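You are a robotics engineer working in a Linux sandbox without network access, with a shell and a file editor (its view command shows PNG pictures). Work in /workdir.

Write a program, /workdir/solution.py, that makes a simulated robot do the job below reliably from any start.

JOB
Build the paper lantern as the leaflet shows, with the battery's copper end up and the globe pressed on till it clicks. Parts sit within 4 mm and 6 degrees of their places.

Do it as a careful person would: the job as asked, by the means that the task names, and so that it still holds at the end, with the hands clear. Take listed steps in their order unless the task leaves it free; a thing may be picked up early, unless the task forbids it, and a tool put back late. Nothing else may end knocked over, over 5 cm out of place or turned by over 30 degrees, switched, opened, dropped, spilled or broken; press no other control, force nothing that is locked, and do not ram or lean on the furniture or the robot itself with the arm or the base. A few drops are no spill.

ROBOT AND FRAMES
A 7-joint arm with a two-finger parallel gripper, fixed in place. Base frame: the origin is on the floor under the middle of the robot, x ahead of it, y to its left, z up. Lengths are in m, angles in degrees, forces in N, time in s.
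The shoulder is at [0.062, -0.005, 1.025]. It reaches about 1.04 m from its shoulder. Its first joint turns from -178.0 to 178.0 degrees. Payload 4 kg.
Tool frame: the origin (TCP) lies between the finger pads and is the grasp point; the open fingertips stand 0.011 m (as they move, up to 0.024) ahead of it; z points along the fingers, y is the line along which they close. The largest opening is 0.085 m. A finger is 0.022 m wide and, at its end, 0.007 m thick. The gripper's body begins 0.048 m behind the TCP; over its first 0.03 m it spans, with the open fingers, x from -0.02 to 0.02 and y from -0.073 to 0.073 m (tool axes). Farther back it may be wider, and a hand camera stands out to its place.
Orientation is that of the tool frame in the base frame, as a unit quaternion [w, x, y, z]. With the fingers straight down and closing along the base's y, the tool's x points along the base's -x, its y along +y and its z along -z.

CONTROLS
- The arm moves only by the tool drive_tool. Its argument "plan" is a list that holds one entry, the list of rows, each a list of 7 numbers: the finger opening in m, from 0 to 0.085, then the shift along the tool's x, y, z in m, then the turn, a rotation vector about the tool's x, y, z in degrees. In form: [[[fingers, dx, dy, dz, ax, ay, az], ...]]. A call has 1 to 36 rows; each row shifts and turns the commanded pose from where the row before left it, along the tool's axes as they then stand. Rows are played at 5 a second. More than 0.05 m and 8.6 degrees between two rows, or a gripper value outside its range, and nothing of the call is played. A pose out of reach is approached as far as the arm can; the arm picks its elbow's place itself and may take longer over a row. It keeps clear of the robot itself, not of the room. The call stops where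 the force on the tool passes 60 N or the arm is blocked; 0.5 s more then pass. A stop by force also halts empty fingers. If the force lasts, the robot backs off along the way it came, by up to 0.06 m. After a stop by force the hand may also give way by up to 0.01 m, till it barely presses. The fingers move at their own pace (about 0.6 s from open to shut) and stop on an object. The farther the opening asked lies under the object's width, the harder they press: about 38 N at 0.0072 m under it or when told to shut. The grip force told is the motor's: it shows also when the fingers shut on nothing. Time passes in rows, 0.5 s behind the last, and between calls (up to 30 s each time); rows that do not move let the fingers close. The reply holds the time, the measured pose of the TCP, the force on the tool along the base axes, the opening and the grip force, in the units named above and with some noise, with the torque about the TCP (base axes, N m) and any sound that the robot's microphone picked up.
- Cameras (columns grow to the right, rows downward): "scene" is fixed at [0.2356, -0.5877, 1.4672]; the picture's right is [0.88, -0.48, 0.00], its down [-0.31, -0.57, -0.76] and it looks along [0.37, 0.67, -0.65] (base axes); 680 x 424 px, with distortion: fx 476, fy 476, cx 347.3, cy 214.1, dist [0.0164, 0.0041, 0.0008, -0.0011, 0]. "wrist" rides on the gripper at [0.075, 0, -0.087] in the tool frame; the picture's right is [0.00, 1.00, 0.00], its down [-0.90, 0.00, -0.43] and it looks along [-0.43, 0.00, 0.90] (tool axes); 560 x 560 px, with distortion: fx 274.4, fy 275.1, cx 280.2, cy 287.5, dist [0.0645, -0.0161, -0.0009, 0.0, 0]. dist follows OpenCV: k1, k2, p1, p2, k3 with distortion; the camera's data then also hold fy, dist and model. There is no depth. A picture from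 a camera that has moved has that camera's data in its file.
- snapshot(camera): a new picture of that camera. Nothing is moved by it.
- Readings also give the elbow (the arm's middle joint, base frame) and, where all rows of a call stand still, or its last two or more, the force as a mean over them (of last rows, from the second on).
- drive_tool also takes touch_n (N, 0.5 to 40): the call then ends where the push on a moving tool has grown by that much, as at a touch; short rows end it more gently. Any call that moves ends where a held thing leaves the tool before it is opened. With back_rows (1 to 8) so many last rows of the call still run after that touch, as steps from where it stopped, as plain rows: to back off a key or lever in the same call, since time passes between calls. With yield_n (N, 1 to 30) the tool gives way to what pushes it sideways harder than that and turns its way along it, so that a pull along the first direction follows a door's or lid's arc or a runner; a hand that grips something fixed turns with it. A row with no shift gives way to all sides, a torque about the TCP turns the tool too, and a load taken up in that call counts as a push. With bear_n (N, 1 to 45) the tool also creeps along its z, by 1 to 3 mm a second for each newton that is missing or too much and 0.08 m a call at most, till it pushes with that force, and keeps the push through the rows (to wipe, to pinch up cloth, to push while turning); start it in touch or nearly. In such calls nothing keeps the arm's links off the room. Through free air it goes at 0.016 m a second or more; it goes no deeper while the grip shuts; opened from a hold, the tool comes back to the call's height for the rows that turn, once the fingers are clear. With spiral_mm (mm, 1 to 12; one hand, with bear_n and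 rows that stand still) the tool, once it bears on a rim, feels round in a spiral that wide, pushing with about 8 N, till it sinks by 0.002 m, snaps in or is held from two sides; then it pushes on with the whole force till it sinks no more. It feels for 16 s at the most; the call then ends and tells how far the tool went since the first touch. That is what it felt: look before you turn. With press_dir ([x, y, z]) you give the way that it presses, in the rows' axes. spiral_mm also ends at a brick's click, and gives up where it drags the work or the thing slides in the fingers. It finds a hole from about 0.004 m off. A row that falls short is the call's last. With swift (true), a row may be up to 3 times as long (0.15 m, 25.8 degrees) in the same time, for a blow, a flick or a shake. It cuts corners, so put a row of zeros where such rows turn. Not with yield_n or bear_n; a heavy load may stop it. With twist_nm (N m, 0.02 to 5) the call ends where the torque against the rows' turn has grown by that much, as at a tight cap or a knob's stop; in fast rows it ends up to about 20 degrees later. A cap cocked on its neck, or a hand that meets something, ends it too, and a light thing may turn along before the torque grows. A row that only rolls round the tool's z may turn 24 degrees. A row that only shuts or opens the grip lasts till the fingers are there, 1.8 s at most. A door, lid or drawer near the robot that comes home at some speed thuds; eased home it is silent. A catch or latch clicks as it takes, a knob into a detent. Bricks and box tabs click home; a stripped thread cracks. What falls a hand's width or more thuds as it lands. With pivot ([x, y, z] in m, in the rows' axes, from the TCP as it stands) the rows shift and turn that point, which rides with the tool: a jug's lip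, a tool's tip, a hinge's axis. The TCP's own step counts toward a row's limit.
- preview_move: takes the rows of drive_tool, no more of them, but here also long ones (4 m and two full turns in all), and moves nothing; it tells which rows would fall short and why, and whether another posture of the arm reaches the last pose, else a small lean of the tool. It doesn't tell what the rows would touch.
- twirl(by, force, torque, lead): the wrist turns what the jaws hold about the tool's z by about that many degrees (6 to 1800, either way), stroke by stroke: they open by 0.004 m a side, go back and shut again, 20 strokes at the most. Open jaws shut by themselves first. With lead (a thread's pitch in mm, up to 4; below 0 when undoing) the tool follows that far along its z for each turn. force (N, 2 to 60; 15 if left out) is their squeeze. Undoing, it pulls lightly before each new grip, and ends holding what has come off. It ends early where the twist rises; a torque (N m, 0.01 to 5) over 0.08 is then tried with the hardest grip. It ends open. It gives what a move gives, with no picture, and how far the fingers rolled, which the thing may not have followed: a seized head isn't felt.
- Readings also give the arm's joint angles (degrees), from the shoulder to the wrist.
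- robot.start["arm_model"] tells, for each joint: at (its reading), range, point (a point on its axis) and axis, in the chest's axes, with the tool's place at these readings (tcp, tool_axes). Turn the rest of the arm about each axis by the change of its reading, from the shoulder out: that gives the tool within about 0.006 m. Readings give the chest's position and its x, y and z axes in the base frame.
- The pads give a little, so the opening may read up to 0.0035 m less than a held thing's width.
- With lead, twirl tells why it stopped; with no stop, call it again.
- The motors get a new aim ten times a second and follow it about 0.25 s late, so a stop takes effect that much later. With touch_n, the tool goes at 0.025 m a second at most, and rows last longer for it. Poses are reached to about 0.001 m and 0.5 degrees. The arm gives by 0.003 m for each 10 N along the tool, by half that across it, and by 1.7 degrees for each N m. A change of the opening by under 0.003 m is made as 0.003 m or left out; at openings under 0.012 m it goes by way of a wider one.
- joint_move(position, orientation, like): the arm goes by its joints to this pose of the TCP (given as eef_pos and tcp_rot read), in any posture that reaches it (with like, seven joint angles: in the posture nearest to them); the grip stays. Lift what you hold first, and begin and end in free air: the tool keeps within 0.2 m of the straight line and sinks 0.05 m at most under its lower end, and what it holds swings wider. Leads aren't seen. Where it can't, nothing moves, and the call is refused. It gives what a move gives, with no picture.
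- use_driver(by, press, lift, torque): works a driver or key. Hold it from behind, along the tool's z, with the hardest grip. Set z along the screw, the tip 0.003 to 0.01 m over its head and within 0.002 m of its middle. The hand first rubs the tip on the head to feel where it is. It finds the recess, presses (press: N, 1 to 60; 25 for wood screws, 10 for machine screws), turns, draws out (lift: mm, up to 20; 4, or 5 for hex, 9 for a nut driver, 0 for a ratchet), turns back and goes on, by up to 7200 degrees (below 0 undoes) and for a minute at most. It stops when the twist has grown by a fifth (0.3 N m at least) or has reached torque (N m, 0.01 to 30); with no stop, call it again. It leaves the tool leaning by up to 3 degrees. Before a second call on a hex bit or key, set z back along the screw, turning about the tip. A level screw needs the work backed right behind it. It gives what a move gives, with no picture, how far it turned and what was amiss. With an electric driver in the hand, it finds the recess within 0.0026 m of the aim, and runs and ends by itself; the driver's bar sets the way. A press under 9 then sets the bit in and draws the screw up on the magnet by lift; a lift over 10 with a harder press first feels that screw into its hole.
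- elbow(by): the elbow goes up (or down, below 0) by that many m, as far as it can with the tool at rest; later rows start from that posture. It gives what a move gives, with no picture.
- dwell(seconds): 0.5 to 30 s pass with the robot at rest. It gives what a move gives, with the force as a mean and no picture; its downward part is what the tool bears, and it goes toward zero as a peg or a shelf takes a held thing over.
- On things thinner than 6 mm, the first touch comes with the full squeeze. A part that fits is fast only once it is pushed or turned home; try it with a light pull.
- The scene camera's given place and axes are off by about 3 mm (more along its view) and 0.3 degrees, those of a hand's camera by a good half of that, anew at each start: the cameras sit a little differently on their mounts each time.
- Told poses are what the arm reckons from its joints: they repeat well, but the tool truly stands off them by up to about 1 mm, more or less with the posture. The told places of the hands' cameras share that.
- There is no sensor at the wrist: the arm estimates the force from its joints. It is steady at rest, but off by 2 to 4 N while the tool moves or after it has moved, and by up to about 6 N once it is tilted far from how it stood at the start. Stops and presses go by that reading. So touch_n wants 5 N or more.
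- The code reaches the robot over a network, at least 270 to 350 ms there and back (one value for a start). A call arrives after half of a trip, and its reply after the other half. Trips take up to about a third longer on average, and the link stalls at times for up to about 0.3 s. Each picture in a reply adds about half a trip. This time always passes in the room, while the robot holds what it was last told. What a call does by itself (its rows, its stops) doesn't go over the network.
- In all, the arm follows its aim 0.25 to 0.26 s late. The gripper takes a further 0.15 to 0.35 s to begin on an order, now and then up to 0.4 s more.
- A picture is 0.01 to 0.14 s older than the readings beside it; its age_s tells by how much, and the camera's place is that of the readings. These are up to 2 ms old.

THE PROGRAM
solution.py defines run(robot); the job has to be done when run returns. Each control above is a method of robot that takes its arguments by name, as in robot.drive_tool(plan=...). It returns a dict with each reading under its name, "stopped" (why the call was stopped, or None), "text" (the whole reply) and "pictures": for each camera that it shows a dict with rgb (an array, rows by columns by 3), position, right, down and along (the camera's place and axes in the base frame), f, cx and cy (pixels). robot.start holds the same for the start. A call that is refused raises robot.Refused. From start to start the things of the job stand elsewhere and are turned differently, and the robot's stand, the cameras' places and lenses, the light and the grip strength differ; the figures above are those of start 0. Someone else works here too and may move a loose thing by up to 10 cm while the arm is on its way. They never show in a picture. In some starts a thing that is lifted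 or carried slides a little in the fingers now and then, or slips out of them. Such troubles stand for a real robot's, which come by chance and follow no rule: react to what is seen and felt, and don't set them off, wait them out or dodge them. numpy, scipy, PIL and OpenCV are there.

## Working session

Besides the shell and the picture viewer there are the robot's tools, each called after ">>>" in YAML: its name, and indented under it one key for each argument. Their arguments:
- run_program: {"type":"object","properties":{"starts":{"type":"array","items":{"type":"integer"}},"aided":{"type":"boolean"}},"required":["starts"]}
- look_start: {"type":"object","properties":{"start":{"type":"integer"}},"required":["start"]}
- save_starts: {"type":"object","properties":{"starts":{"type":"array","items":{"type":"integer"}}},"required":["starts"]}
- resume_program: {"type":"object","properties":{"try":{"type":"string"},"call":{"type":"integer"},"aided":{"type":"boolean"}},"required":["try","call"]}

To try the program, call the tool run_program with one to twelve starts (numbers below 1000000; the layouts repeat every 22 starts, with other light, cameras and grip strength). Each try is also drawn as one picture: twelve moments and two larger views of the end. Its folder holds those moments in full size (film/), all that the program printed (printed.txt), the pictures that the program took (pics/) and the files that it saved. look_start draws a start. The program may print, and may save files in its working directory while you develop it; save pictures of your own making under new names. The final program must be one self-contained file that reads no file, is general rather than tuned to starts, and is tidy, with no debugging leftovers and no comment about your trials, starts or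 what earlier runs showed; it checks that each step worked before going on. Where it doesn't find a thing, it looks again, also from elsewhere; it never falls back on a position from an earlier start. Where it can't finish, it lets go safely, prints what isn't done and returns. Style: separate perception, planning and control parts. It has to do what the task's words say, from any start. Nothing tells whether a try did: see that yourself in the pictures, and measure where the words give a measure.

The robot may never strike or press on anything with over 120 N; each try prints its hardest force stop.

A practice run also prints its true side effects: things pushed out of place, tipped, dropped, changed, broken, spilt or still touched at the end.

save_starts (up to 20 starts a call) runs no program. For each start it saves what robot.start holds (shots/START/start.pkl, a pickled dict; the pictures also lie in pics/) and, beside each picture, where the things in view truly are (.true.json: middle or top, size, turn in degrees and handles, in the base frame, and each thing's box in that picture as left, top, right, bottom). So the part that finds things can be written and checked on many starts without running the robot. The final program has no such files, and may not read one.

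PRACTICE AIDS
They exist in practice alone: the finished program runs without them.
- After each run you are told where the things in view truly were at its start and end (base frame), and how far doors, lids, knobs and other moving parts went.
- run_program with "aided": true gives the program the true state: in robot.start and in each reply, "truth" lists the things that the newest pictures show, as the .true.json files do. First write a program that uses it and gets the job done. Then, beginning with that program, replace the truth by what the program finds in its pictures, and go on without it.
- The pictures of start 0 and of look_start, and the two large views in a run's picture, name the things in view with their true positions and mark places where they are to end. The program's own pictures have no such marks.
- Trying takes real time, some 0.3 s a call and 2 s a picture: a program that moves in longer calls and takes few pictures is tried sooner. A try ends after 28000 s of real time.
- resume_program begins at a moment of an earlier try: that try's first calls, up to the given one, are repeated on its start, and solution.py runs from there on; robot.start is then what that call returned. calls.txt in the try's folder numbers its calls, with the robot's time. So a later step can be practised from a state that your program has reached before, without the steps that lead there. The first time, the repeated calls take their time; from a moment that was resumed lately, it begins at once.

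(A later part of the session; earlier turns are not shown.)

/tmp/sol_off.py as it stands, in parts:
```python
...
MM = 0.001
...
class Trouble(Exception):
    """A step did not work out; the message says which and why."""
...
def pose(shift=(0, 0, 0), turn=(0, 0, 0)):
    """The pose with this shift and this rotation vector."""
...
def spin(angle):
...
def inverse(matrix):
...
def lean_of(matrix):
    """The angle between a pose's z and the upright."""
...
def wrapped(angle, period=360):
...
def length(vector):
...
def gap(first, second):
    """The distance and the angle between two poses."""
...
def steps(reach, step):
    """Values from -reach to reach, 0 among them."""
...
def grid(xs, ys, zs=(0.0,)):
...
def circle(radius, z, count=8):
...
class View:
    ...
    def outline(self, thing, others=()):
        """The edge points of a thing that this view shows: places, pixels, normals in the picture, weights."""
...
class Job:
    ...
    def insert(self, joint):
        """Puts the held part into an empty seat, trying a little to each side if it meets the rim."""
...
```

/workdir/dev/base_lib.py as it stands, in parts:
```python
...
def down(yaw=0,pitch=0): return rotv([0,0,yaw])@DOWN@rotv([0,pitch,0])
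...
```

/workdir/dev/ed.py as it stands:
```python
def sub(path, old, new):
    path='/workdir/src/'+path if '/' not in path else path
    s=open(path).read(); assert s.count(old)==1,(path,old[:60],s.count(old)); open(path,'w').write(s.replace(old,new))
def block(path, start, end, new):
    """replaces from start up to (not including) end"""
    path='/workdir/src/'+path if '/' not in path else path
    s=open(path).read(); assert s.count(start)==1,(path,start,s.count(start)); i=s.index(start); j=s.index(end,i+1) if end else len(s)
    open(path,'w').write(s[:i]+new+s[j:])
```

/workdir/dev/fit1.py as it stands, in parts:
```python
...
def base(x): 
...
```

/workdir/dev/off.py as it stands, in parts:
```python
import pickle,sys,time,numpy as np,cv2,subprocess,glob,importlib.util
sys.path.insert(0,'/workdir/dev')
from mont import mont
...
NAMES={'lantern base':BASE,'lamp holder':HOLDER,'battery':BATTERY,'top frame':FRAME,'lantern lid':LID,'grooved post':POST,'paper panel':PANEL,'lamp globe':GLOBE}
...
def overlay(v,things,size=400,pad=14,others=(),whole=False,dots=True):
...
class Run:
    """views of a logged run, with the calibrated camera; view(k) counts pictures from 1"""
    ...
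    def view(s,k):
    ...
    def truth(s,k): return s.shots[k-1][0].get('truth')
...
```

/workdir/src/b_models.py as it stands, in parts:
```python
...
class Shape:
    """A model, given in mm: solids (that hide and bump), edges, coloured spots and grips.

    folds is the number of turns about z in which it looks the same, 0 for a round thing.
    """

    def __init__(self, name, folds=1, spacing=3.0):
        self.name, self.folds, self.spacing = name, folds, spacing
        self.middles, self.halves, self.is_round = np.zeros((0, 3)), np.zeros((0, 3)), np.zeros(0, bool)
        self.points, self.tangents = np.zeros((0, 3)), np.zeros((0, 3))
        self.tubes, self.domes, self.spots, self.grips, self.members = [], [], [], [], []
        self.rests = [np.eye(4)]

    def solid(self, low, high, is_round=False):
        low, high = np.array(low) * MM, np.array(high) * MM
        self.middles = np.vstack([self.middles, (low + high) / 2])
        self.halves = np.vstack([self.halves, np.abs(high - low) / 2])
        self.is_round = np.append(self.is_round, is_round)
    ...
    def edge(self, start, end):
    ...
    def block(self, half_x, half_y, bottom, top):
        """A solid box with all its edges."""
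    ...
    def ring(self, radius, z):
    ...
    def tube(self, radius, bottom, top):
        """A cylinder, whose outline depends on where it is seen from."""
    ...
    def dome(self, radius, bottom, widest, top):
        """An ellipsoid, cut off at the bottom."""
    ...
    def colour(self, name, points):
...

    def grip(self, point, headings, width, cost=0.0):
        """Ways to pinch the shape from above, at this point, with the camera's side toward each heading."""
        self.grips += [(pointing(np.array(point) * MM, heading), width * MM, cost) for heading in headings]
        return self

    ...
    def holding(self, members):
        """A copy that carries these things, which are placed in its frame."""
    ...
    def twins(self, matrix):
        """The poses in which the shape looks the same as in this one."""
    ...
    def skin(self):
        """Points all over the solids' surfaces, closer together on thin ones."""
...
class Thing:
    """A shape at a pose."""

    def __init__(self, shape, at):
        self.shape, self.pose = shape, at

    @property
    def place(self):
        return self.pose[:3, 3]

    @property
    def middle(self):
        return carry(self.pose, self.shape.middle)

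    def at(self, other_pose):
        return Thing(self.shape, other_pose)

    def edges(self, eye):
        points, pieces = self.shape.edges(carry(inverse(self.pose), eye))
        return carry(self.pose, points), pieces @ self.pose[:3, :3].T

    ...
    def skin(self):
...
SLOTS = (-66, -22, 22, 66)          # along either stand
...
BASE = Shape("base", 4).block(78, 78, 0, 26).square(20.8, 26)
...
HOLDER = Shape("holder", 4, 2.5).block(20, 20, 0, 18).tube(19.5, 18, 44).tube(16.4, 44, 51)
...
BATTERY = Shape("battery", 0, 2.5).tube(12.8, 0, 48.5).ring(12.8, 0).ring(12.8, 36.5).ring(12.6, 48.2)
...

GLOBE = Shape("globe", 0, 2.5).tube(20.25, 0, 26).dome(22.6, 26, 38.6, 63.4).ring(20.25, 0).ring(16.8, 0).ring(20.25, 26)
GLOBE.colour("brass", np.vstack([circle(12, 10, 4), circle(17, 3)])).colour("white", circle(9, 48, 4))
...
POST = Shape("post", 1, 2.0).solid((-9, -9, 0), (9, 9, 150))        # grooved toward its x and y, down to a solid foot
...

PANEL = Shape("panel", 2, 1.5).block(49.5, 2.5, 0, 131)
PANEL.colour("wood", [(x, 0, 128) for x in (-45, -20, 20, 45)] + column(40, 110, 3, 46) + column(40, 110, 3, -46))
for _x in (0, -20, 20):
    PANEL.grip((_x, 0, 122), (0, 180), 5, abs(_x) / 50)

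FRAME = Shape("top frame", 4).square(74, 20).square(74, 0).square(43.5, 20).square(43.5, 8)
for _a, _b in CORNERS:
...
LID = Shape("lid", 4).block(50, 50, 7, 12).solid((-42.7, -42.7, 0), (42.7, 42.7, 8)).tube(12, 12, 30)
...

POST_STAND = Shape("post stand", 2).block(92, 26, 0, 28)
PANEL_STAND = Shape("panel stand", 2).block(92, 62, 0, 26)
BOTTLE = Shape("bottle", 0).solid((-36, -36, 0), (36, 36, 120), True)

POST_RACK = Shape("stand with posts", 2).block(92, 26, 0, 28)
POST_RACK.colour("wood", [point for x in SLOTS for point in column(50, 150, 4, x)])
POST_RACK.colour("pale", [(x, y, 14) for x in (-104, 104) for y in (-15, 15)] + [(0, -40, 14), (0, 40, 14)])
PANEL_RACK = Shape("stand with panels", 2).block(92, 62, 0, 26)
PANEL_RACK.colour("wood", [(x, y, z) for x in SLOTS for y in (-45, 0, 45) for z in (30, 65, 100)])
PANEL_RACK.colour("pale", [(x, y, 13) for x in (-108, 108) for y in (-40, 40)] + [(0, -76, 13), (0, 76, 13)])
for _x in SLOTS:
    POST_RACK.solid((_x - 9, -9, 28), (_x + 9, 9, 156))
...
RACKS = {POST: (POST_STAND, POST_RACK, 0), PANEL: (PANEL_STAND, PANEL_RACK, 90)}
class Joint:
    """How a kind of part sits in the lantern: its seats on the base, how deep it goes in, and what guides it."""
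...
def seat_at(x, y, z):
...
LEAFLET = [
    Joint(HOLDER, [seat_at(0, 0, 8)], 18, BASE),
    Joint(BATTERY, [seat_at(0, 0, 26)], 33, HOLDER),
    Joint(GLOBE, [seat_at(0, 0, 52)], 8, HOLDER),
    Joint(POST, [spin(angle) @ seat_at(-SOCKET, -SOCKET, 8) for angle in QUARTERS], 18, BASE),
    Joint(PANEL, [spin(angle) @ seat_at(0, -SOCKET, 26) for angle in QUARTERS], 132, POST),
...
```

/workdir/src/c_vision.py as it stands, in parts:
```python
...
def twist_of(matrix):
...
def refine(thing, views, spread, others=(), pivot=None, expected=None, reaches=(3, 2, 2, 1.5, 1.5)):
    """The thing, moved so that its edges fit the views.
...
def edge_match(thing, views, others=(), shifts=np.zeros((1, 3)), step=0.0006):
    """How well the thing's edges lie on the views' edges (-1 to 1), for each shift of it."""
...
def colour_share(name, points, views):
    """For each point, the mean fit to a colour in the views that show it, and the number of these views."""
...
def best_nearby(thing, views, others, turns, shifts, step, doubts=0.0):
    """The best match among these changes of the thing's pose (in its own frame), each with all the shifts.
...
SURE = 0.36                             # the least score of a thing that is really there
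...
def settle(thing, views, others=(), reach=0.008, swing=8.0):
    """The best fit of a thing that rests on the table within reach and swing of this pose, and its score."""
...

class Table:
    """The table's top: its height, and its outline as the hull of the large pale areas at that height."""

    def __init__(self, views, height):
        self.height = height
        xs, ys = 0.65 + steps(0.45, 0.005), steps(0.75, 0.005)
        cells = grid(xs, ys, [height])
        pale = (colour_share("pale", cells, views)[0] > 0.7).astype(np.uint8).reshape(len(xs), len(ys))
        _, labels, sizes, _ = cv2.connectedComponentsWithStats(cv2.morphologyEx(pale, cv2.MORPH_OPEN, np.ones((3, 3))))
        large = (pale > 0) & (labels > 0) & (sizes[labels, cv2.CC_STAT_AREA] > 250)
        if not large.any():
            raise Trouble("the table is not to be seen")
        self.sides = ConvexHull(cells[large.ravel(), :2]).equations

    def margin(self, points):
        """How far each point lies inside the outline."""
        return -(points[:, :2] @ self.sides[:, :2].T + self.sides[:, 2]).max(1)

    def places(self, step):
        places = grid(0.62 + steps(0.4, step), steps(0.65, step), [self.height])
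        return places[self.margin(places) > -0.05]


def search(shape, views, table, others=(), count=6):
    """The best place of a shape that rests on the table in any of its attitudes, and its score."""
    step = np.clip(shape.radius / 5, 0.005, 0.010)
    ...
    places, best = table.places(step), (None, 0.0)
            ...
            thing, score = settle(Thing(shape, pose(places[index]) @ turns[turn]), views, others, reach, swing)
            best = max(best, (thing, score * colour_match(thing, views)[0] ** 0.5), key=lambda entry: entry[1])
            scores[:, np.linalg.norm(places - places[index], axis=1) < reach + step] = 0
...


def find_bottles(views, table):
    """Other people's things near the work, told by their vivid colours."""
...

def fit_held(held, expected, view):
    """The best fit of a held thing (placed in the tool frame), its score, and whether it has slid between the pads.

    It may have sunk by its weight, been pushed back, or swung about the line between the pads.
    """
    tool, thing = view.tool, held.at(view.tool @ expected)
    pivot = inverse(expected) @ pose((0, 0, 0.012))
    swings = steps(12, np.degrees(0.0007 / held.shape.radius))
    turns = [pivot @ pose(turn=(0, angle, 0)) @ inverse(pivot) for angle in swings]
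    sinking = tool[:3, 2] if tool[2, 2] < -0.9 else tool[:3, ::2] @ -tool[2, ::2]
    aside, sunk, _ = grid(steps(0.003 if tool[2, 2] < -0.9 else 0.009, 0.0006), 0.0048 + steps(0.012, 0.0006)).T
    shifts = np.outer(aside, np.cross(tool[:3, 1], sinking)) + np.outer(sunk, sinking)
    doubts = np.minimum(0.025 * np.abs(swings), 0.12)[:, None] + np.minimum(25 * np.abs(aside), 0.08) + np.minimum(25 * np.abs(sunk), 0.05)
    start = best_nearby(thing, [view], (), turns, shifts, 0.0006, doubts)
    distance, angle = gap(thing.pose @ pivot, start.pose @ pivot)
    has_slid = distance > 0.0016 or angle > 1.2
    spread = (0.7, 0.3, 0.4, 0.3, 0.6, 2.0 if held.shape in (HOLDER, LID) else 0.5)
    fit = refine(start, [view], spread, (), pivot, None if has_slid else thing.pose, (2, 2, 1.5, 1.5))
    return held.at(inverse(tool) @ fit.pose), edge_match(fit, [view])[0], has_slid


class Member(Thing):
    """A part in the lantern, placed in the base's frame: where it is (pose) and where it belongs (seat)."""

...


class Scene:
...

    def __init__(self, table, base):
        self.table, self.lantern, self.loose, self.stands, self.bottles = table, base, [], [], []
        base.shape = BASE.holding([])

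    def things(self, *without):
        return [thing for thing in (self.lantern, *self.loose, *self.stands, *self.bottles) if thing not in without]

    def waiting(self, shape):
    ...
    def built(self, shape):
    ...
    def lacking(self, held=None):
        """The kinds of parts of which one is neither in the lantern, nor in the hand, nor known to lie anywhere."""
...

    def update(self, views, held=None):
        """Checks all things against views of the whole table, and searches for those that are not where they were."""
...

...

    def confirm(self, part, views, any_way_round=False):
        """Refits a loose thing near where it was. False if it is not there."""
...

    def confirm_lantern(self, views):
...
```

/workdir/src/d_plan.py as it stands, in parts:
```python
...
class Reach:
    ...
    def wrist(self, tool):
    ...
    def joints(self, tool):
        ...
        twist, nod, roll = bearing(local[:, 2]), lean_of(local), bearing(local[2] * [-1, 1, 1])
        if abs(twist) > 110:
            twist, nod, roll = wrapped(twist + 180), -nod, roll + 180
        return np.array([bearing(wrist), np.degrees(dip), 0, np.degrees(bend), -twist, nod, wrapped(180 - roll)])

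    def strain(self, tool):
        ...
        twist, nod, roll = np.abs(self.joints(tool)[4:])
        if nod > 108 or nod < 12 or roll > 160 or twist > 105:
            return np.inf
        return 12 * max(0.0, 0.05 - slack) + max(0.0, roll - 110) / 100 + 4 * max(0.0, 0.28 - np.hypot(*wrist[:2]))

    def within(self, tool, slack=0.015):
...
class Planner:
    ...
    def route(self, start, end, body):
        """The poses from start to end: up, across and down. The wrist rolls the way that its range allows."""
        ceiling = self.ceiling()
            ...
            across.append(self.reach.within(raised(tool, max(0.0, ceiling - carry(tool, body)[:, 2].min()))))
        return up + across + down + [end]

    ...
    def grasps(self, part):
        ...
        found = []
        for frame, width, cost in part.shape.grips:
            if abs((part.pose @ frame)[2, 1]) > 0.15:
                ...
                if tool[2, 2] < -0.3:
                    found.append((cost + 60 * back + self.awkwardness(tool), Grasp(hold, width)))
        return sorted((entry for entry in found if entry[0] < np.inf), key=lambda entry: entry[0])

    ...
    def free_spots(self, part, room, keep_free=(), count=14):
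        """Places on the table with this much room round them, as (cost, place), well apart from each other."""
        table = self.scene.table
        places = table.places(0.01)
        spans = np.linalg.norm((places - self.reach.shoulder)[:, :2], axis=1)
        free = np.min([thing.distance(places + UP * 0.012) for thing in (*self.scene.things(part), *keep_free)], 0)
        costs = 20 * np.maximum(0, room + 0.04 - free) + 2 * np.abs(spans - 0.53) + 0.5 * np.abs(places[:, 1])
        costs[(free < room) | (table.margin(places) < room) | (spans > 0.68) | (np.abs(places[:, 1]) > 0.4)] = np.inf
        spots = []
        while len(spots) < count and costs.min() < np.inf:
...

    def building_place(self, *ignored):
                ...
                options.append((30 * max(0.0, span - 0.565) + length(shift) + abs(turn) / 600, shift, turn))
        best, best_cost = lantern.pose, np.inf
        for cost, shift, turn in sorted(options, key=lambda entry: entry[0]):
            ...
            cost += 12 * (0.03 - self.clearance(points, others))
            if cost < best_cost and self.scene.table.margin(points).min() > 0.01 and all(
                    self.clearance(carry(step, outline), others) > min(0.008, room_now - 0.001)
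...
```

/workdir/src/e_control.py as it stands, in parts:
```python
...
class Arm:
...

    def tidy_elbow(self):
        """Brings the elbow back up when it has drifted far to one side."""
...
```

```bash
cd /workdir && cat > /tmp/e.py <<'E'
import sys; sys.path.insert(0,'/workdir/dev')
from ed import *
# ---- models
sub('b_models.py','''    folds is the number of turns about z in which it looks the same, 0 for a round thing.
    """

    def __init__(self, name, folds=1, spacing=3.0):
        self.name, self.folds, self.spacing = name, folds, spacing
''','''    folds is the number of turns about z in which it looks the same, 0 for a round thing.
    play is how far it can turn between the pads, about the tool's x and y.
    """

    def __init__(self, name, folds=1, spacing=3.0, play=(0.0, 0.0)):
        self.name, self.folds, self.spacing, self.play = name, folds, spacing, play
''')
sub('b_models.py','Shape("globe", 0, 2.5).tube(20.25, 0, 26).dome(22.6, 26, 38.6, 63.4).ring(20.25, 0).ring(16.8, 0).ring(20.25, 26)',
 'Shape("globe", 0, 2.5, (8, 8)).tube(20.25, 0, 26).dome(22.6, 26, 38.6, 63.4)\nGLOBE.ring(20.25, 0).ring(16.8, 0).ring(20.25, 26)')
sub('b_models.py','Shape("top frame", 4).square','Shape("top frame", 4, play=(0, 12)).square')
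sub('b_models.py','''PANEL = Shape("panel", 2, 1.5).block(49.5, 2.5, 0, 131)''','''PANEL = Shape("panel", 2, 1.5).block(49.5, 2.5, 0, 131).grip((0, 0, 122), (0, 180), 5)''')
sub('b_models.py','''for _x in (0, -20, 20):
    PANEL.grip((_x, 0, 122), (0, 180), 5, abs(_x) / 50)
''','')
sub('b_models.py','def grip(self, point, headings, width, cost=0.0):','def grip(self, point, headings, width):')
sub('b_models.py','heading), width * MM, cost) for','heading), width * MM) for')
sub('b_models.py','Joint(GLOBE, [seat_at(0, 0, 52)], 8, HOLDER)','Joint(GLOBE, [seat_at(0, 0, 52)], 7, HOLDER)')
# ---- vision
block('c_vision.py','class Table:','    def places(self, step)','''class Area:
    """The convex hull of some points, seen from above."""

    def __init__(self, points):
        self.sides = ConvexHull(points[:, :2]).equations

    def margin(self, points):
        """How far each point lies inside."""
        return -(points[:, :2] @ self.sides[:, :2].T + self.sides[:, 2]).max(1)


class Table(Area):
    """The table's top: its height, and its rough outline as the hull of the large pale areas at that height."""

    def __init__(self, views, height):
        self.height = height
        xs, ys = 0.65 + steps(0.45, 0.005), steps(0.75, 0.005)
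        cells = grid(xs, ys, [height])
        pale = (colour_share("pale", cells, views)[0] > 0.7).astype(np.uint8).reshape(len(xs), len(ys))
        _, labels, sizes, _ = cv2.connectedComponentsWithStats(cv2.morphologyEx(pale, cv2.MORPH_OPEN, np.ones((3, 3))))
        large = (pale > 0) & (labels > 0) & (sizes[labels, cv2.CC_STAT_AREA] > 250)
        if not large.any():
            raise Trouble("the table is not to be seen")
        super().__init__(cells[large.ravel()])

''')
sub('c_vision.py','''            best = max(best, (thing, score * colour''','''            if 0.25 < score < 0.6:
                thing, score = max((thing, score), settle(thing, views, others, reach, swing), key=lambda entry: entry[1])
            best = max(best, (thing, score * colour''')
block('c_vision.py','def fit_held(','class Member','''def fit_held(held, expected, view):
    """The best fit of a held thing (placed in the tool frame), its score, and whether it has slid between the pads.

    It may have sunk by its weight, been pushed back, or turned as far as its play allows.
    """
    tool, thing, play = view.tool, held.at(view.tool @ expected), held.shape.play
    pivot = inverse(expected) @ pose((0, 0, 0.012))
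    angles = grid(*(steps(reach, np.degrees(0.0007 / held.shape.radius)) for reach in play))
    turns = [pivot @ pose(turn=angle) @ inverse(pivot) for angle in angles]
    sinking = tool[:3, ::2] @ -tool[2, ::2]
    aside, sunk, _ = grid(steps(0.003 if tool[2, 2] < -0.9 else 0.009, 0.0006), 0.0048 + steps(0.012, 0.0006)).T
    shifts = np.outer(aside, np.cross(tool[:3, 1], sinking)) + np.outer(sunk, sinking)
    doubts = np.minimum(25 * np.abs(aside), 0.08) + np.minimum(25 * np.abs(sunk), 0.05)
    doubts = doubts + np.minimum(np.abs(angles) @ [0.01, 0.025, 0], 0.12)[:, None]
    start = best_nearby(thing, [view], (), turns, shifts, 0.0006, doubts)
    distance, angle = gap(thing.pose @ pivot, start.pose @ pivot)
    has_slid = distance > 0.0016 or angle > 1.2
    spread = (0.7, 0.3, 0.4, 0.3 + play[0] / 8, 0.2 + play[1] / 16, 2.0 if held.shape in (HOLDER, LID) else 0.5)
    fit = refine(start, [view], spread, (), pivot, None if has_slid else thing.pose, (2, 2, 1.5, 1.5))
    return held.at(inverse(tool) @ fit.pose), edge_match(fit, [view])[0], has_slid


''')
block('c_vision.py','    def __init__(self, table, base):','    def things(','''    def __init__(self, table, base):
        self.table, self.lantern, self.loose, self.stands, self.bottles = table, base, [], [], []
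        self.footprints = base.skin()       # where things have stood, so that there surely is table
        base.shape = BASE.holding([])

''')
block('c_vision.py','    def update(self','    def confirm(self','''    def update(self, views):
        """Checks all things against views of the whole table, and forgets those that are not where they were."""
        self.bottles = find_bottles(views, self.table)
        if not self.confirm_lantern(views):
            found, score = search(self.lantern.shape, views, self.table)
            if score > SURE:
                self.lantern.pose = min(BASE.twins(found.pose), key=lambda twin: gap(twin, self.lantern.pose)[1])
        self.stands = [stand for stand in self.stands if self.confirm(stand, views)]
        self.loose = [part for part in self.loose if self.confirm(part, views)]

    def seek(self, views, held):
        """Searches the table for the parts that are lacking, the large ones first."""
        for shape in (FRAME, LID, PANEL, POST, HOLDER, GLOBE, BATTERY):
            if shape in RACKS and shape in self.lacking(held):
                self.seek_in_stand(shape, views)
            if shape in self.lacking(held) and shape not in RACKS:
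                thing, score = search(shape, views, self.table, self.things())
                if score > SURE:
                    self.loose.append(thing)
        self.footprints = np.vstack([self.footprints] + [thing.skin() for thing in self.things()])

    def stand_for(self, shape):
        return next((stand for stand in self.stands if stand.shape is RACKS[shape][0]), None)

    def empty_slots(self, shape):
        """The poses in which a post or a panel would stand in the slots in which none is known."""
        stand = self.stand_for(shape)
        slots = [stand.pose @ seat_at(x, 0, 6) @ spin(RACKS[shape][2]) for x in SLOTS] if stand else []
        return [slot for slot in slots if all(gap(slot, part.pose)[0] > 0.015 for part in self.waiting(shape))]

    def seek_in_stand(self, shape, views):
        if not self.stand_for(shape):
            stand, rack, _ = RACKS[shape]
            found, score = max((search(model, views, self.table, self.things()) for model in (rack, stand)[:1 + bool(self.built(shape))]),
                               key=lambda entry: entry[1])
            if score > SURE:
                self.stands.append(Thing(stand, found.pose))
        parts = [Thing(shape, slot) for slot in self.empty_slots(shape)]
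        self.loose += parts
        self.loose = [part for part in self.loose if part not in parts or self.confirm(part, views, True)]

''')
sub('b_models.py','''POST_STAND = Shape("post stand", 2).block(92, 26, 0, 28)
PANEL_STAND = Shape("panel stand", 2).block(92, 62, 0, 26)
''','''POST_STAND = Shape("post stand", 2).block(92, 26, 0, 28).colour("warm", grid(SLOTS, (-18, 18), [28]))
PANEL_STAND = Shape("panel stand", 2).block(92, 62, 0, 26).colour("warm", grid((-82, 0, 82), (-50, 0, 50), [26]))
''')
sub('b_models.py','''POST_RACK.colour("pale", [(x, y, 14) for x in (-104, 104) for y in (-15, 15)] + [(0, -40, 14), (0, 40, 14)])
''','')
sub('b_models.py','''PANEL_RACK.colour("pale", [(x, y, 13) for x in (-108, 108) for y in (-40, 40)] + [(0, -76, 13), (0, 76, 13)])
''','''for _shape in (POST_STAND, POST_RACK):
    _shape.colour("pale", [*grid((-104, 104), (-15, 15), [14]), (0, -40, 14), (0, 40, 14)])
for _shape in (PANEL_STAND, PANEL_RACK):
    _shape.colour("pale", [*grid((-108, 108), (-40, 40), [13]), (0, -76, 13), (0, 76, 13)])
''')
# ---- planning
sub('d_plan.py','''        if abs(twist) > 110:
            twist, nod, roll = wrapped(twist + 180), -nod, roll + 180
''','')
sub('d_plan.py','''        if nod > 108 or nod < 12 or roll > 160 or twist > 105:
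            return np.inf
        return 12 * max(0.0, 0.05 - slack) + max(0.0, roll - 110) / 100 + 4 * max(0.0, 0.28 - np.hypot(*wrist[:2]))
''','''        if nod > 108 or nod < 15 or roll > 160 or twist > 120:
            return np.inf
        excesses = np.array([0.05 - slack, 0.28 - np.hypot(*wrist[:2]), roll - 110, 30 - nod, twist - 90])
        return excesses.clip(0) @ [12, 4, 0.01, 0.03, 0.01]
''')
sub('d_plan.py','''        """The poses from start to end: up, across and down. The wrist rolls the way that its range allows."""''',
'''        """The poses from start up and across, and those down to end. The wrist rolls the way that its range allows."""''')
sub('d_plan.py','return up + across + down + [end]','return up + across + down[:1], down[1:] + [end]')
sub('d_plan.py','for frame, width, cost in part.shape.grips:','for frame, width in part.shape.grips:')
sub('d_plan.py','(cost + 60 * back + self','(60 * back + self')
sub('d_plan.py','''        costs[(free < room) | (table.margin(places) < room) | (spans > 0.68) | (np.abs(places[:, 1]) > 0.4)] = np.inf
''','''        costs[(free < room) | (Area(self.scene.footprints).margin(places) < room / 2) | (spans > 0.68)] = np.inf
''')
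sub('d_plan.py','''        table = self.scene.table
        places = table.places(0.01)
''','''        places = self.scene.table.places(0.01)
''')
sub('d_plan.py','best, best_cost = lantern.pose, np.inf','best, best_cost, firm = lantern.pose, np.inf, Area(self.scene.footprints)')
sub('d_plan.py','self.scene.table.margin(points).min() > 0.01 and','firm.margin(points).min() > -0.03 and')
# ---- control
block('e_control.py','    def tidy_elbow','    def grip(','')
sub('e_control.py','''    @property
    def clicked''','''    @property
    def swivel(self):
        """How far the elbow has drifted to one side."""
        return abs(self.joints[2])

    @property
    def clicked''')
E
python3 /tmp/e.py && cat > dev/t19.py <<'E'
exec(open('/workdir/dev/off.py').read())
SH={j.shape.name:j.shape for j in LEAFLET}; TN={v:k for k,v in NAMES.items()}
for run in sys.argv[2:]:
    R=Run(run); prev=None
    for k,name,e,f,sc,sl in R.d['held']:
        if name!=sys.argv[1]: continue
        v=R.view(k); sh=SH[name]
        if prev is not None and k-prev[0]==1 and length(v.tool[:2,3]-prev[2])<0.02:
            e=prev[1]; n+=1
            if n>2: prev=(k,e,prev[2]); continue
        else: n=0
        t0=time.time(); fit,sc,sl=fit_held(Thing(sh,e),e,v); w=fit.at(v.tool@fit.pose)
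        t=min([t for t in R.truth(k) if t['name']==TN[sh]],key=lambda t:length(t['centre']-w.middle),default=None)
        p=pose((0,0,0.012)); d=twist_of(inverse(p)@fit.pose@inverse(e)@p)*[1e3,1e3,1e3,1,1,1]
        print(run,k,f'{sc:.2f}',int(sl),d.round(1),'err',((w.middle-R.bias-t['centre'])*1e3).round(1) if t else None,f"lean {lean_of(w.pose):.1f} h {(t['foot_top_z'][1]-t['foot_top_z'][0])*1e3:.0f}" if t else '',f'{time.time()-t0:.1f}s')
        prev=(k,fit.pose if sl else e,v.tool[:2,3])
E
python3 dev/t19.py globe 013_start23 013_start25 013_start26 013_start27; python3 dev/t19.py post 013_start23 013_start26;  python3 dev/t19.py panel 013_start25
```

```text
013_start23 21 0.54 1 [ 1.4 -0.1 -0.2 -0.   1.3  0. ] err [1.5 0.4 2.5] lean 1.6 h 64 0.6s
013_start23 28 0.62 0 [-0.1 -0.1 -0.   0.1 -0.1 -0. ] err [-0.7 -1.1 -0. ] lean 0.1 h 64 0.6s
013_start25 21 0.69 0 [ 0.5  0.1  0.2 -0.2  0.2 -0.1] err [-1.8 -0.2  0.7] lean 0.1 h 64 0.7s
013_start25 28 0.67 1 [ 0.2  0.1  0.6 -0.3 -1.1 -0. ] err [-1.2 -0.6 -0.5] lean 1.0 h 63 0.6s
013_start25 29 0.70 1 [ 0.8  0.1 -5.4 -5.9  0.2 -0. ] err [-1.6 -1.1  1.3] lean 6.2 h 70 0.6s
013_start25 30 0.66 0 [ 0.1  0.  -0.  -0.3  0.1 -0. ] err [-1.5 -1.7  1.6] lean 6.1 h 70 0.6s
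013_start26 21 0.66 1 [ 0.2 -0.   1.7  2.6 -0.  -0. ] err [-0.5 -1.6  1. ] lean 1.5 h 63 0.6s
013_start26 25 0.63 1 [-0.  -0.1 -0.   3.5 -0.   0. ] err [-1.4 -0.7 -1.9] lean 3.8 h 67 0.6s
013_start26 26 0.71 1 [ 0.4 -0.1 -6.  -7.4  0.1 -0. ] err [-2.1 -1.1 -0.7] lean 4.4 h 68 0.5s
013_start26 27 0.68 0 [-0.1 -0.  -0.   0.1  0.1 -0. ] err [-1.6 -1.  -0.5] lean 3.9 h 68 0.5s
013_start27 21 0.66 1 [ 2.7 -0.1 -2.6 -0.9  1.2  0.1] err [-1.3  1.2  2.4] lean 1.1 h 63 0.6s
013_start23 34 0.66 0 [ 0.1 -0.2  0.1  0.1 -0.  -0.1] err [ 0.5 -0.4  0.2] lean 0.1 h 150 0.1s
013_start23 40 0.53 0 [-0.1 -0.  -0.   0.   0.  -0. ] err [0.3 0.4 0.6] lean 0.1 h 150 0.1s
013_start23 46 0.71 0 [-0.4 -0.  -0.   0.  -0.  -0. ] err [ 0.4 -0.5 -0.9] lean 0.3 h 151 0.1s
013_start23 47 0.66 0 [-0.4 -0.  -0.1  0.  -0.  -0. ] err [ 0.5  0.  -0.5] lean 2.5 h 151 0.1s
013_start23 48 0.67 0 [-0.4 -0.  -0.1  0.  -0.  -0. ] err [ 0.   0.3 -0.6] lean 2.3 h 151 0.1s
013_start23 65 0.45 0 [-0.1  0.  -0.  -0.   0.   0. ] err [ 3.3 -0.   0.6] lean 12.5 h 151 0.1s
013_start23 66 0.71 0 [-0.1 -0.1 -0.   0.   0.  -0. ] err [-0.4 -0.1 -0.5] lean 21.8 h 145 0.1s
013_start23 67 0.63 0 [-0.  -0.1 -0.   0.   0.  -0. ] err [ 0.7 -0.2 -1.2] lean 21.6 h 146 0.1s
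013_start23 68 0.68 0 [-0.2 -0.1 -0.1  0.   0.  -0. ] err [ 0.7 -0.2 -0.9] lean 19.8 h 147 0.1s
013_start23 69 0.56 0 [-0.2 -0.1 -0.1  0.   0.  -0. ] err [-0.2 -0.4 -0.6] lean 0.6 h 150 0.1s
013_start23 70 0.56 0 [-0.2 -0.  -0.1  0.   0.  -0. ] err [-0.6 -1.1 -1. ] lean 5.3 h 151 0.1s
013_start23 71 0.70 0 [-0.2 -0.  -0.1  0.   0.  -0. ] err [ 0.1  0.8 -0.8] lean 0.2 h 150 0.1s
013_start23 77 0.72 0 [-0.2 -0.2  0.   0.1 -0.1 -0.1] err [-0.3  0.1 -0. ] lean 0.2 h 150 0.1s
013_start26 33 0.71 1 [-2.4 -0.   3.   0.   0.1 -0. ] err [-1.6  1.  -2.8] lean 0.0 h 150 0.1s
013_start26 34 0.66 0 [-0.1 -0.  -0.1 -0.   0.  -0. ] err [-1.6  1.7 -2.8] lean 1.5 h 150 0.1s
013_start26 35 0.69 0 [-0.1 -0.  -0.1 -0.   0.  -0. ] err [-1.6  1.2 -2.9] lean 1.5 h 150 0.1s
013_start26 50 0.68 0 [-0.1 -0.1  0.  -0.1 -0.  -0. ] err [-1.4 -0.6 -0.6] lean 10.1 h 150 0.1s
013_start26 51 0.70 0 [-0.2 -0.1  0.  -0.1 -0.1 -0. ] err [-1.9 -1.  -1.4] lean 21.8 h 146 0.1s
013_start26 52 0.71 0 [-0.3 -0.1 -0.  -0.  -0.1 -0. ] err [-2.3 -0.7 -0.8] lean 22.0 h 146 0.1s
013_start26 53 0.77 1 [-2.9 -0.1  4.1 -0.  -0.  -0. ] err [-1.9  0.  -3.7] lean 19.8 h 148 0.1s
013_start26 54 0.55 0 [ 0.2 -0.   0.1  0.  -0.  -0. ] err [-0.2  0.5  1. ] lean 0.3 h 150 0.1s
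013_start26 55 0.56 0 [ 0.2 -0.1  0.1  0.  -0.  -0. ] err [-0.4 -0.5  0.5] lean 4.8 h 151 0.1s
013_start26 56 0.67 1 [-2.9 -0.1  4.3 -0.  -0.  -0. ] err [-2.1 -1.2 -3.6] lean 10.0 h 151 0.1s
013_start26 57 0.75 0 [-0.1 -0.   0.  -0.  -0.  -0. ] err [-1.3 -1.  -0.2] lean 20.4 h 147 0.1s
013_start26 58 0.71 0 [-0.1 -0.1  0.  -0.  -0.  -0. ] err [-1.4 -0.8  0.1] lean 20.1 h 147 0.1s
013_start26 59 0.73 0 [-0.1  0.  -0.  -0.  -0.  -0. ] err [-1.3  0.2  0.3] lean 18.6 h 147 0.1s
013_start26 60 0.72 0 [-0. -0. -0. -0.  0. -0.] err [-2.2 -0.  -0.2] lean 1.5 h 150 0.1s
013_start26 61 0.67 0 [ 0. -0. -0. -0.  0. -0.] err [-2.5 -0.5 -0.9] lean 6.2 h 151 0.1s
013_start26 62 0.66 0 [ 0.  -0.1 -0.  -0.   0.  -0. ] err [-2.1 -0.8 -0.8] lean 8.9 h 151 0.1s
013_start26 63 0.72 0 [-0.  -0.1  0.  -0.  -0.  -0. ] err [-1.5 -0.9 -0.9] lean 20.4 h 147 0.1s
013_start26 64 0.71 0 [-0.1 -0.1 -0.   0.  -0.  -0. ] err [-1.7 -0.2 -1.6] lean 20.5 h 147 0.1s
013_start26 65 0.76 1 [-2.5 -0.   3.5 -0.   0.  -0. ] err [-3.2  0.7 -4.8] lean 18.8 h 147 0.1s
013_start26 66 0.73 0 [-0.1 -0.  -0.  -0.  -0.  -0. ] err [-2.   0.8 -1.2] lean 1.5 h 151 0.1s
013_start26 67 0.67 0 [-0. -0. -0. -0.  0. -0.] err [-1.8 -0.5  0. ] lean 6.3 h 151 0.1s
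013_start25 58 0.66 1 [-2.6  0.1 10.   0.   0.   0.1] err [-0.3 -1.9 -9.7] lean 0.5 h 131 0.1s
013_start25 59 0.69 1 [ 0.8  0.1 -2.9  0.   0.   0.1] err [-0.4 -2.1 -7. ] lean 1.4 h 134 0.1s
013_start25 63 0.63 1 [-2.   0.1  9.5 -0.   0.   0.2] err [-0.6 -2.3 -9.5] lean 0.2 h 131 0.1s
013_start25 67 0.58 1 [-1.6  0.1  8.9  0.   0.   0.1] err [-1.  -0.8 -4. ] lean 0.2 h 131 0.1s
013_start25 68 0.63 1 [ 0.7  0.1 -3.5 -0.   0.   0. ] err [-1.2  0.   0.1] lean 2.1 h 134 0.1s
013_start25 69 0.61 0 [-0.  0.  0. -0.  0.  0.] err [-0.9 -0.1  0.4] lean 2.4 h 135 0.0s
013_start25 74 0.64 0 [ 0.1  0.1  0.  -0.   0.   0.1] err [-0.6 -0.5 -0.6] lean 0.3 h 131 0.1s
013_start25 75 0.65 0 [ 0.1  0.1  0.  -0.   0.   0.1] err [-0.7 -0.9 -0.4] lean 2.6 h 136 0.1s
013_start25 76 0.55 0 [0.1 0.1 0.  0.  0.  0.1] err [-1.2 -0.9  5.5] lean 2.9 h 136 0.1s
013_start25 96 0.49 1 [-3.   0.   9.8  0.  -0.   0.1] err [-19.7  -7.   -1.1] lean 3.2 h 149 0.1s
013_start25 97 0.59 1 [-3.4  0.   7.   0.  -0.   0. ] err [-17.5 -12.7  -2.1] lean 8.4 h 160 0.1s
013_start25 98 0.58 1 [-3.6  0.   8.9  0.  -0.   0. ] err [-21.4  -0.2  -3.8] lean 9.0 h 161 0.1s
013_start25 99 0.62 0 [-0.1  0.  -0.   0.  -0.  -0. ] err [-17.8  10.1  -2.5] lean 5.6 h 159 0.1s
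013_start25 100 0.61 0 [-0.1  0.  -0.  -0.  -0.   0. ] err [-20.7   3.    5. ] lean 14.2 h 135 0.1s
013_start25 101 0.69 0 [-0.2  0.  -0.  -0.  -0.   0. ] err [-20.4  -0.6   6.9] lean 18.8 h 134 0.1s
013_start25 102 0.67 0 [-0.1  0.  -0.  -0.  -0.   0. ] err [-21.1   5.3   0.1] lean 0.1 h 154 0.1s
013_start25 103 0.59 1 [-4.5  0.1 16.2  0.  -0.  -0.1] err [-20.9   4.6 -17.6] lean 1.3 h 155 0.1s
013_start25 104 0.57 0 [ 0.   0.   0.  -0.  -0.  -0.1] err [-20.3   4.7 -17.7] lean 1.8 h 155 0.1s
013_start25 120 0.50 0 [ 0.1 -0.   0.   0.  -0.  -0. ] err [-22.3  -8.    6.4] lean 4.8 h 151 0.1s
013_start25 121 0.61 0 [ 0.1  0.   0.  -0.   0.   0. ] err [-20.  -14.5   2. ] lean 6.7 h 161 0.1s
013_start25 122 0.61 0 [ 0.1  0.   0.   0.  -0.   0. ] err [-24.3  -0.6   2.5] lean 6.8 h 161 0.1s
013_start25 123 0.64 0 [-0.1  0.  -0.   0.   0.  -0. ] err [-19.1   9.9   3.4] lean 5.8 h 160 0.1s
013_start25 124 0.65 0 [-0.1  0.  -0.   0.  -0.   0. ] err [-19.9   2.5  10.7] lean 13.8 h 137 0.1s
013_start25 125 0.66 0 [-0.2  0.  -0.   0.  -0.   0. ] err [-19.1  -1.4  12.3] lean 19.3 h 134 0.1s
013_start25 126 0.70 0 [-0.1  0.  -0.   0.  -0.  -0. ] err [-20.9   5.3   5.5] lean 0.2 h 154 0.1s
013_start25 127 0.67 0 [-0.1  0.  -0.   0.  -0.  -0. ] err [-21.1   4.9   6.1] lean 0.3 h 155 0.1s
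013_start25 128 0.67 0 [-0.2  0.  -0.   0.  -0.  -0. ] err [-21.    4.2   5.5] lean 0.3 h 154 0.1s
013_start25 144 0.53 0 [-0.2 -0.  -0.   0.  -0.  -0. ] err [-20.4  -7.5   6.2] lean 3.8 h 151 0.1s
013_start25 145 0.62 0 [-0.1  0.  -0.  -0.  -0.   0. ] err [-19.2 -13.9   2.5] lean 8.0 h 161 0.1s
013_start25 146 0.61 1 [-1.5  0.   5.2  0.  -0.  -0. ] err [-21.7  -0.8  -2.5] lean 7.7 h 161 0.1s
013_start25 147 0.63 0 [-0.2  0.  -0.   0.  -0.  -0. ] err [-19.8  10.1   2.9] lean 6.2 h 160 0.1s
013_start25 148 0.60 0 [-0.2  0.  -0.   0.  -0.  -0. ] err [-20.1   2.8  10.5] lean 14.0 h 137 0.1s
013_start25 149 0.66 0 [-0.2  0.  -0.   0.  -0.   0. ] err [-19.2  -1.   12.4] lean 19.2 h 134 0.1s
013_start25 150 0.69 0 [-0.2  0.  -0.   0.  -0.  -0. ] err [-21.8   5.    4.9] lean 0.3 h 155 0.1s
013_start25 151 0.69 0 [-0.2  0.  -0.   0.  -0.  -0. ] err [-21.6   4.6   4.9] lean 0.3 h 155 0.1s
013_start25 152 0.68 0 [-0.2  0.  -0.   0.  -0.  -0. ] err [-21.8   5.5   5.3] lean 0.3 h 155 0.1s
```

```bash
cd /workdir && cat > dev/t20.py <<'E'
exec(open('/workdir/dev/off.py').read())
SH={j.shape.name:j.shape for j in LEAFLET}; ims=[]
for a in sys.argv[1:]:
    run,k=a.split(':'); R=Run(run); k=int(k)
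    _,name,e,f,sc,sl=[h for h in R.d['held'] if h[0]==k][0]; v=R.view(k); fit=fit_held(Thing(SH[name],e),e,v)[0]
    th=Thing(SH[name],v.tool@e); im=overlay(v,[th],620,14,dots=False)
    uv=v.outline(th)[1]; c=(uv.min(0)+uv.max(0))/2; h=(uv.max(0)-uv.min(0)).max()/2+14; kk=620/(2*h)
    for t,col in ((th,(0,255,0)),(fit.at(v.tool@fit.pose),(255,0,0))):
        for p in (v.outline(t)[1]-c+h)*kk: cv2.circle(im,tuple((p*16).astype(int).tolist()),14,col,-1,cv2.LINE_AA,4)
    ims.append(im[:,160:460]); print(a,180-lean_of(v.tool),e[:3,3])
cv2.imwrite('/tmp/m.png',np.hstack(ims))
E
python3 dev/t20.py 013_start26:33 013_start25:58 013_start25:63 013_start25:74
```

```text
013_start26:33 0.2884392777981475 [ 0.001 -0.     0.145]
013_start25:58 4.572729685122823 [-0.011 -0.     0.135]
013_start25:63 4.739593227929618 [-0.01  -0.     0.135]
013_start25:74 9.678383631861323 [-0.021 -0.     0.134]
```

View /tmp/m.png

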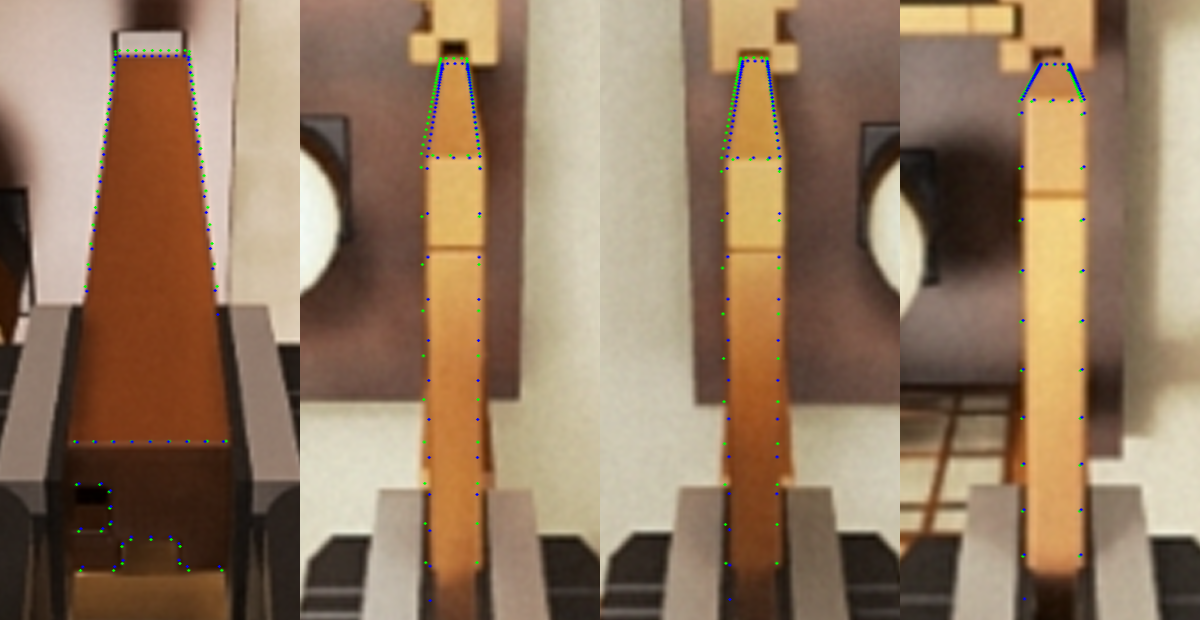

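```bash
cd /workdir && cat > /tmp/e.py <<'E'
import sys; sys.path.insert(0,'/workdir/dev')
from ed import *
block('c_vision.py','def fit_held(','class Member','''def fit_held(held, expected, view):
    """The best fit of a held thing (placed in the tool frame), its score, and whether it has slid between the pads.

    It may have sunk along its own upright, been pushed back, or shifted and turned as far as its play allows.
    """
    tool, thing, (roll, swing, aside) = view.tool, held.at(view.tool @ expected), held.shape.play
    pivot, angle = inverse(expected) @ pose((0, 0, 0.012)), np.degrees(0.0007 / held.shape.radius)
    angles = grid(steps(roll, angle), steps(swing, angle))
    turns = [pivot @ pose(turn=turn) @ inverse(pivot) for turn in angles]
    offsets = grid(steps(aside * MM, 0.0006), steps(0.0003, 0.0003 + aside), 0.0048 + steps(0.012, 0.0006))
    sinking = tool[:3, ::2] @ (-thing.pose[:3, 2] @ tool[:3, ::2])
    shifts = offsets @ np.array([np.cross(tool[:3, 1], sinking), tool[:3, 1], sinking])
    doubts = np.minimum(25 * np.abs(offsets), [0.08, 0, 0.04]).sum(1) + np.minimum(np.abs(angles) @ [0.01, 0.025, 0], 0.12)[:, None]
    start = best_nearby(thing, [view], (), turns, shifts, 0.0006, doubts)
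    distance, angle = gap(thing.pose @ pivot, start.pose @ pivot)
    has_slid = distance > 0.0016 or angle > 1.2
    spread = (0.5, 0.3, 0.5, 0.3 + roll / 8, 0.3 + swing / 16, 2.0 if held.shape in (HOLDER, LID) else 0.5)
    fit = refine(start, [view], spread, (), pivot, None if has_slid else thing.pose, (2, 2, 1.5, 1.5))
    return held.at(inverse(tool) @ fit.pose), edge_match(fit, [view])[0], has_slid


''')
sub('b_models.py',"play is how far it can turn between the pads, about the tool's x and y.","play is how far it can turn between the pads, about the tool's x and y, and how far it can shift sideways.")
sub('b_models.py','play=(0.0, 0.0))','play=(0, 0, 0))')
sub('b_models.py','2.5, (8, 8))','2.5, (8, 8, 6))')
sub('b_models.py','play=(0, 12))','play=(0, 12, 3))')
sub('b_models.py','''PANEL.colour("wood", [''','''PANEL.edge((-41, -2.5, 131), (-41, 2.5, 131)).edge((41, -2.5, 131), (41, 2.5, 131))       # the joints of its rails
PANEL.colour("wood", [''')
sub('/workdir/dev/t19.py','''        if prev is not None and k-prev[0]==1 and length(v.tool[:2,3]-prev[2])<0.02:
            e=prev[1]; n+=1
            if n>2: prev=(k,e,prev[2]); continue
        else: n=0
''','''        if prev is not None and k-prev[0]==1:
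            e=prev[1]; n+=1
            if n>1 or k>90 and run=='013_start25': prev=(k,e,prev[2]); continue
        else: n=0
''')
E
python3 /tmp/e.py; python3 dev/t19.py post 013_start23 013_start25 013_start26 | cut -c5-;  python3 dev/t19.py panel 013_start25 | cut -c5-
```

```text
start23 34 0.66 0 [ 0.  -0.2  0.1  0.1 -0.  -0.1] err [ 0.5 -0.4  0.1] lean 0.2 h 150 0.1s
start23 40 0.58 0 [-0.  -0.1  0.   0.  -0.  -0. ] err [0.3 0.3 0.6] lean 0.1 h 150 0.0s
start23 46 0.70 0 [-0.2 -0.  -0.1  0.  -0.1 -0. ] err [ 0.4 -0.6 -0.9] lean 0.3 h 151 0.0s
start23 47 0.67 0 [-0.2 -0.  -0.1  0.  -0.1 -0. ] err [ 0.5 -0.1 -0.4] lean 2.5 h 151 0.1s
start23 77 0.73 0 [-0.2 -0.2 -0.   0.1 -0.1 -0.1] err [-0.3  0.   0. ] lean 0.2 h 150 0.1s
start25 36 0.60 0 [-0.1  0.1 -0.  -0.  -0.1  0. ] err [-0.6 -0.3  0.4] lean 0.0 h 151 0.1s
start25 42 0.64 0 [-0.   0.1 -0.  -0.   0.   0.1] err [-0.4 -0.8  0.1] lean 0.3 h 150 0.1s
start25 48 0.60 0 [ 0.   0.1  0.  -0.1  0.1  0. ] err [-0.1 -0.3  0.2] lean 0.3 h 150 0.1s
start25 54 0.66 0 [-0.2  0.1 -0.1 -0.1 -0.   0.1] err [-0.2 -0.8 -0.2] lean 0.4 h 150 0.1s
start26 33 0.63 0 [-0.2 -0.  -0.1  0.  -0.1 -0. ] err [-1.7 -0.9  0.2] lean 0.2 h 150 0.1s
start26 34 0.61 0 [-0.2 -0.  -0.1  0.  -0.1 -0. ] err [-1.7 -0.4  0.1] lean 1.7 h 150 0.1s
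start26 50 0.69 0 [-0.1 -0.1 -0.  -0.1 -0.1 -0. ] err [-1.5 -0.7 -0.6] lean 10.1 h 150 0.1s
start26 51 0.72 0 [-0.1 -0.1 -0.  -0.1 -0.1 -0. ] err [-1.9 -1.1 -1.4] lean 21.8 h 146 0.1s
start25 58 0.64 0 [-0.   0.1 -0.  -0.   0.   0.2] err [ 0.1 -0.1  0.5] lean 0.5 h 131 0.1s
start25 59 0.65 0 [-0.   0.1 -0.  -0.   0.   0.2] err [-0.2 -0.9  0.2] lean 1.4 h 134 0.1s
start25 63 0.56 0 [ 0.   0.1 -0.  -0.  -0.   0.2] err [-0.2 -1.1  0.1] lean 0.2 h 131 0.1s
start25 67 0.64 1 [-1.1  0.3  5.9  0.   0.  -0. ] err [-1.1 -1.1 -1. ] lean 0.1 h 131 0.1s
start25 68 0.65 0 [ 0.  0. -0.  0.  0. -0.] err [-1.3 -0.2 -0.4] lean 2.1 h 134 0.1s
start25 74 0.62 0 [ 0.1  0.1  0.1 -0.   0.   0.1] err [-0.6 -0.5 -0.7] lean 0.2 h 131 0.1s
start25 75 0.64 0 [ 0.1  0.1  0.1 -0.   0.   0.1] err [-0.7 -0.9 -0.5] lean 2.6 h 136 0.1s
```

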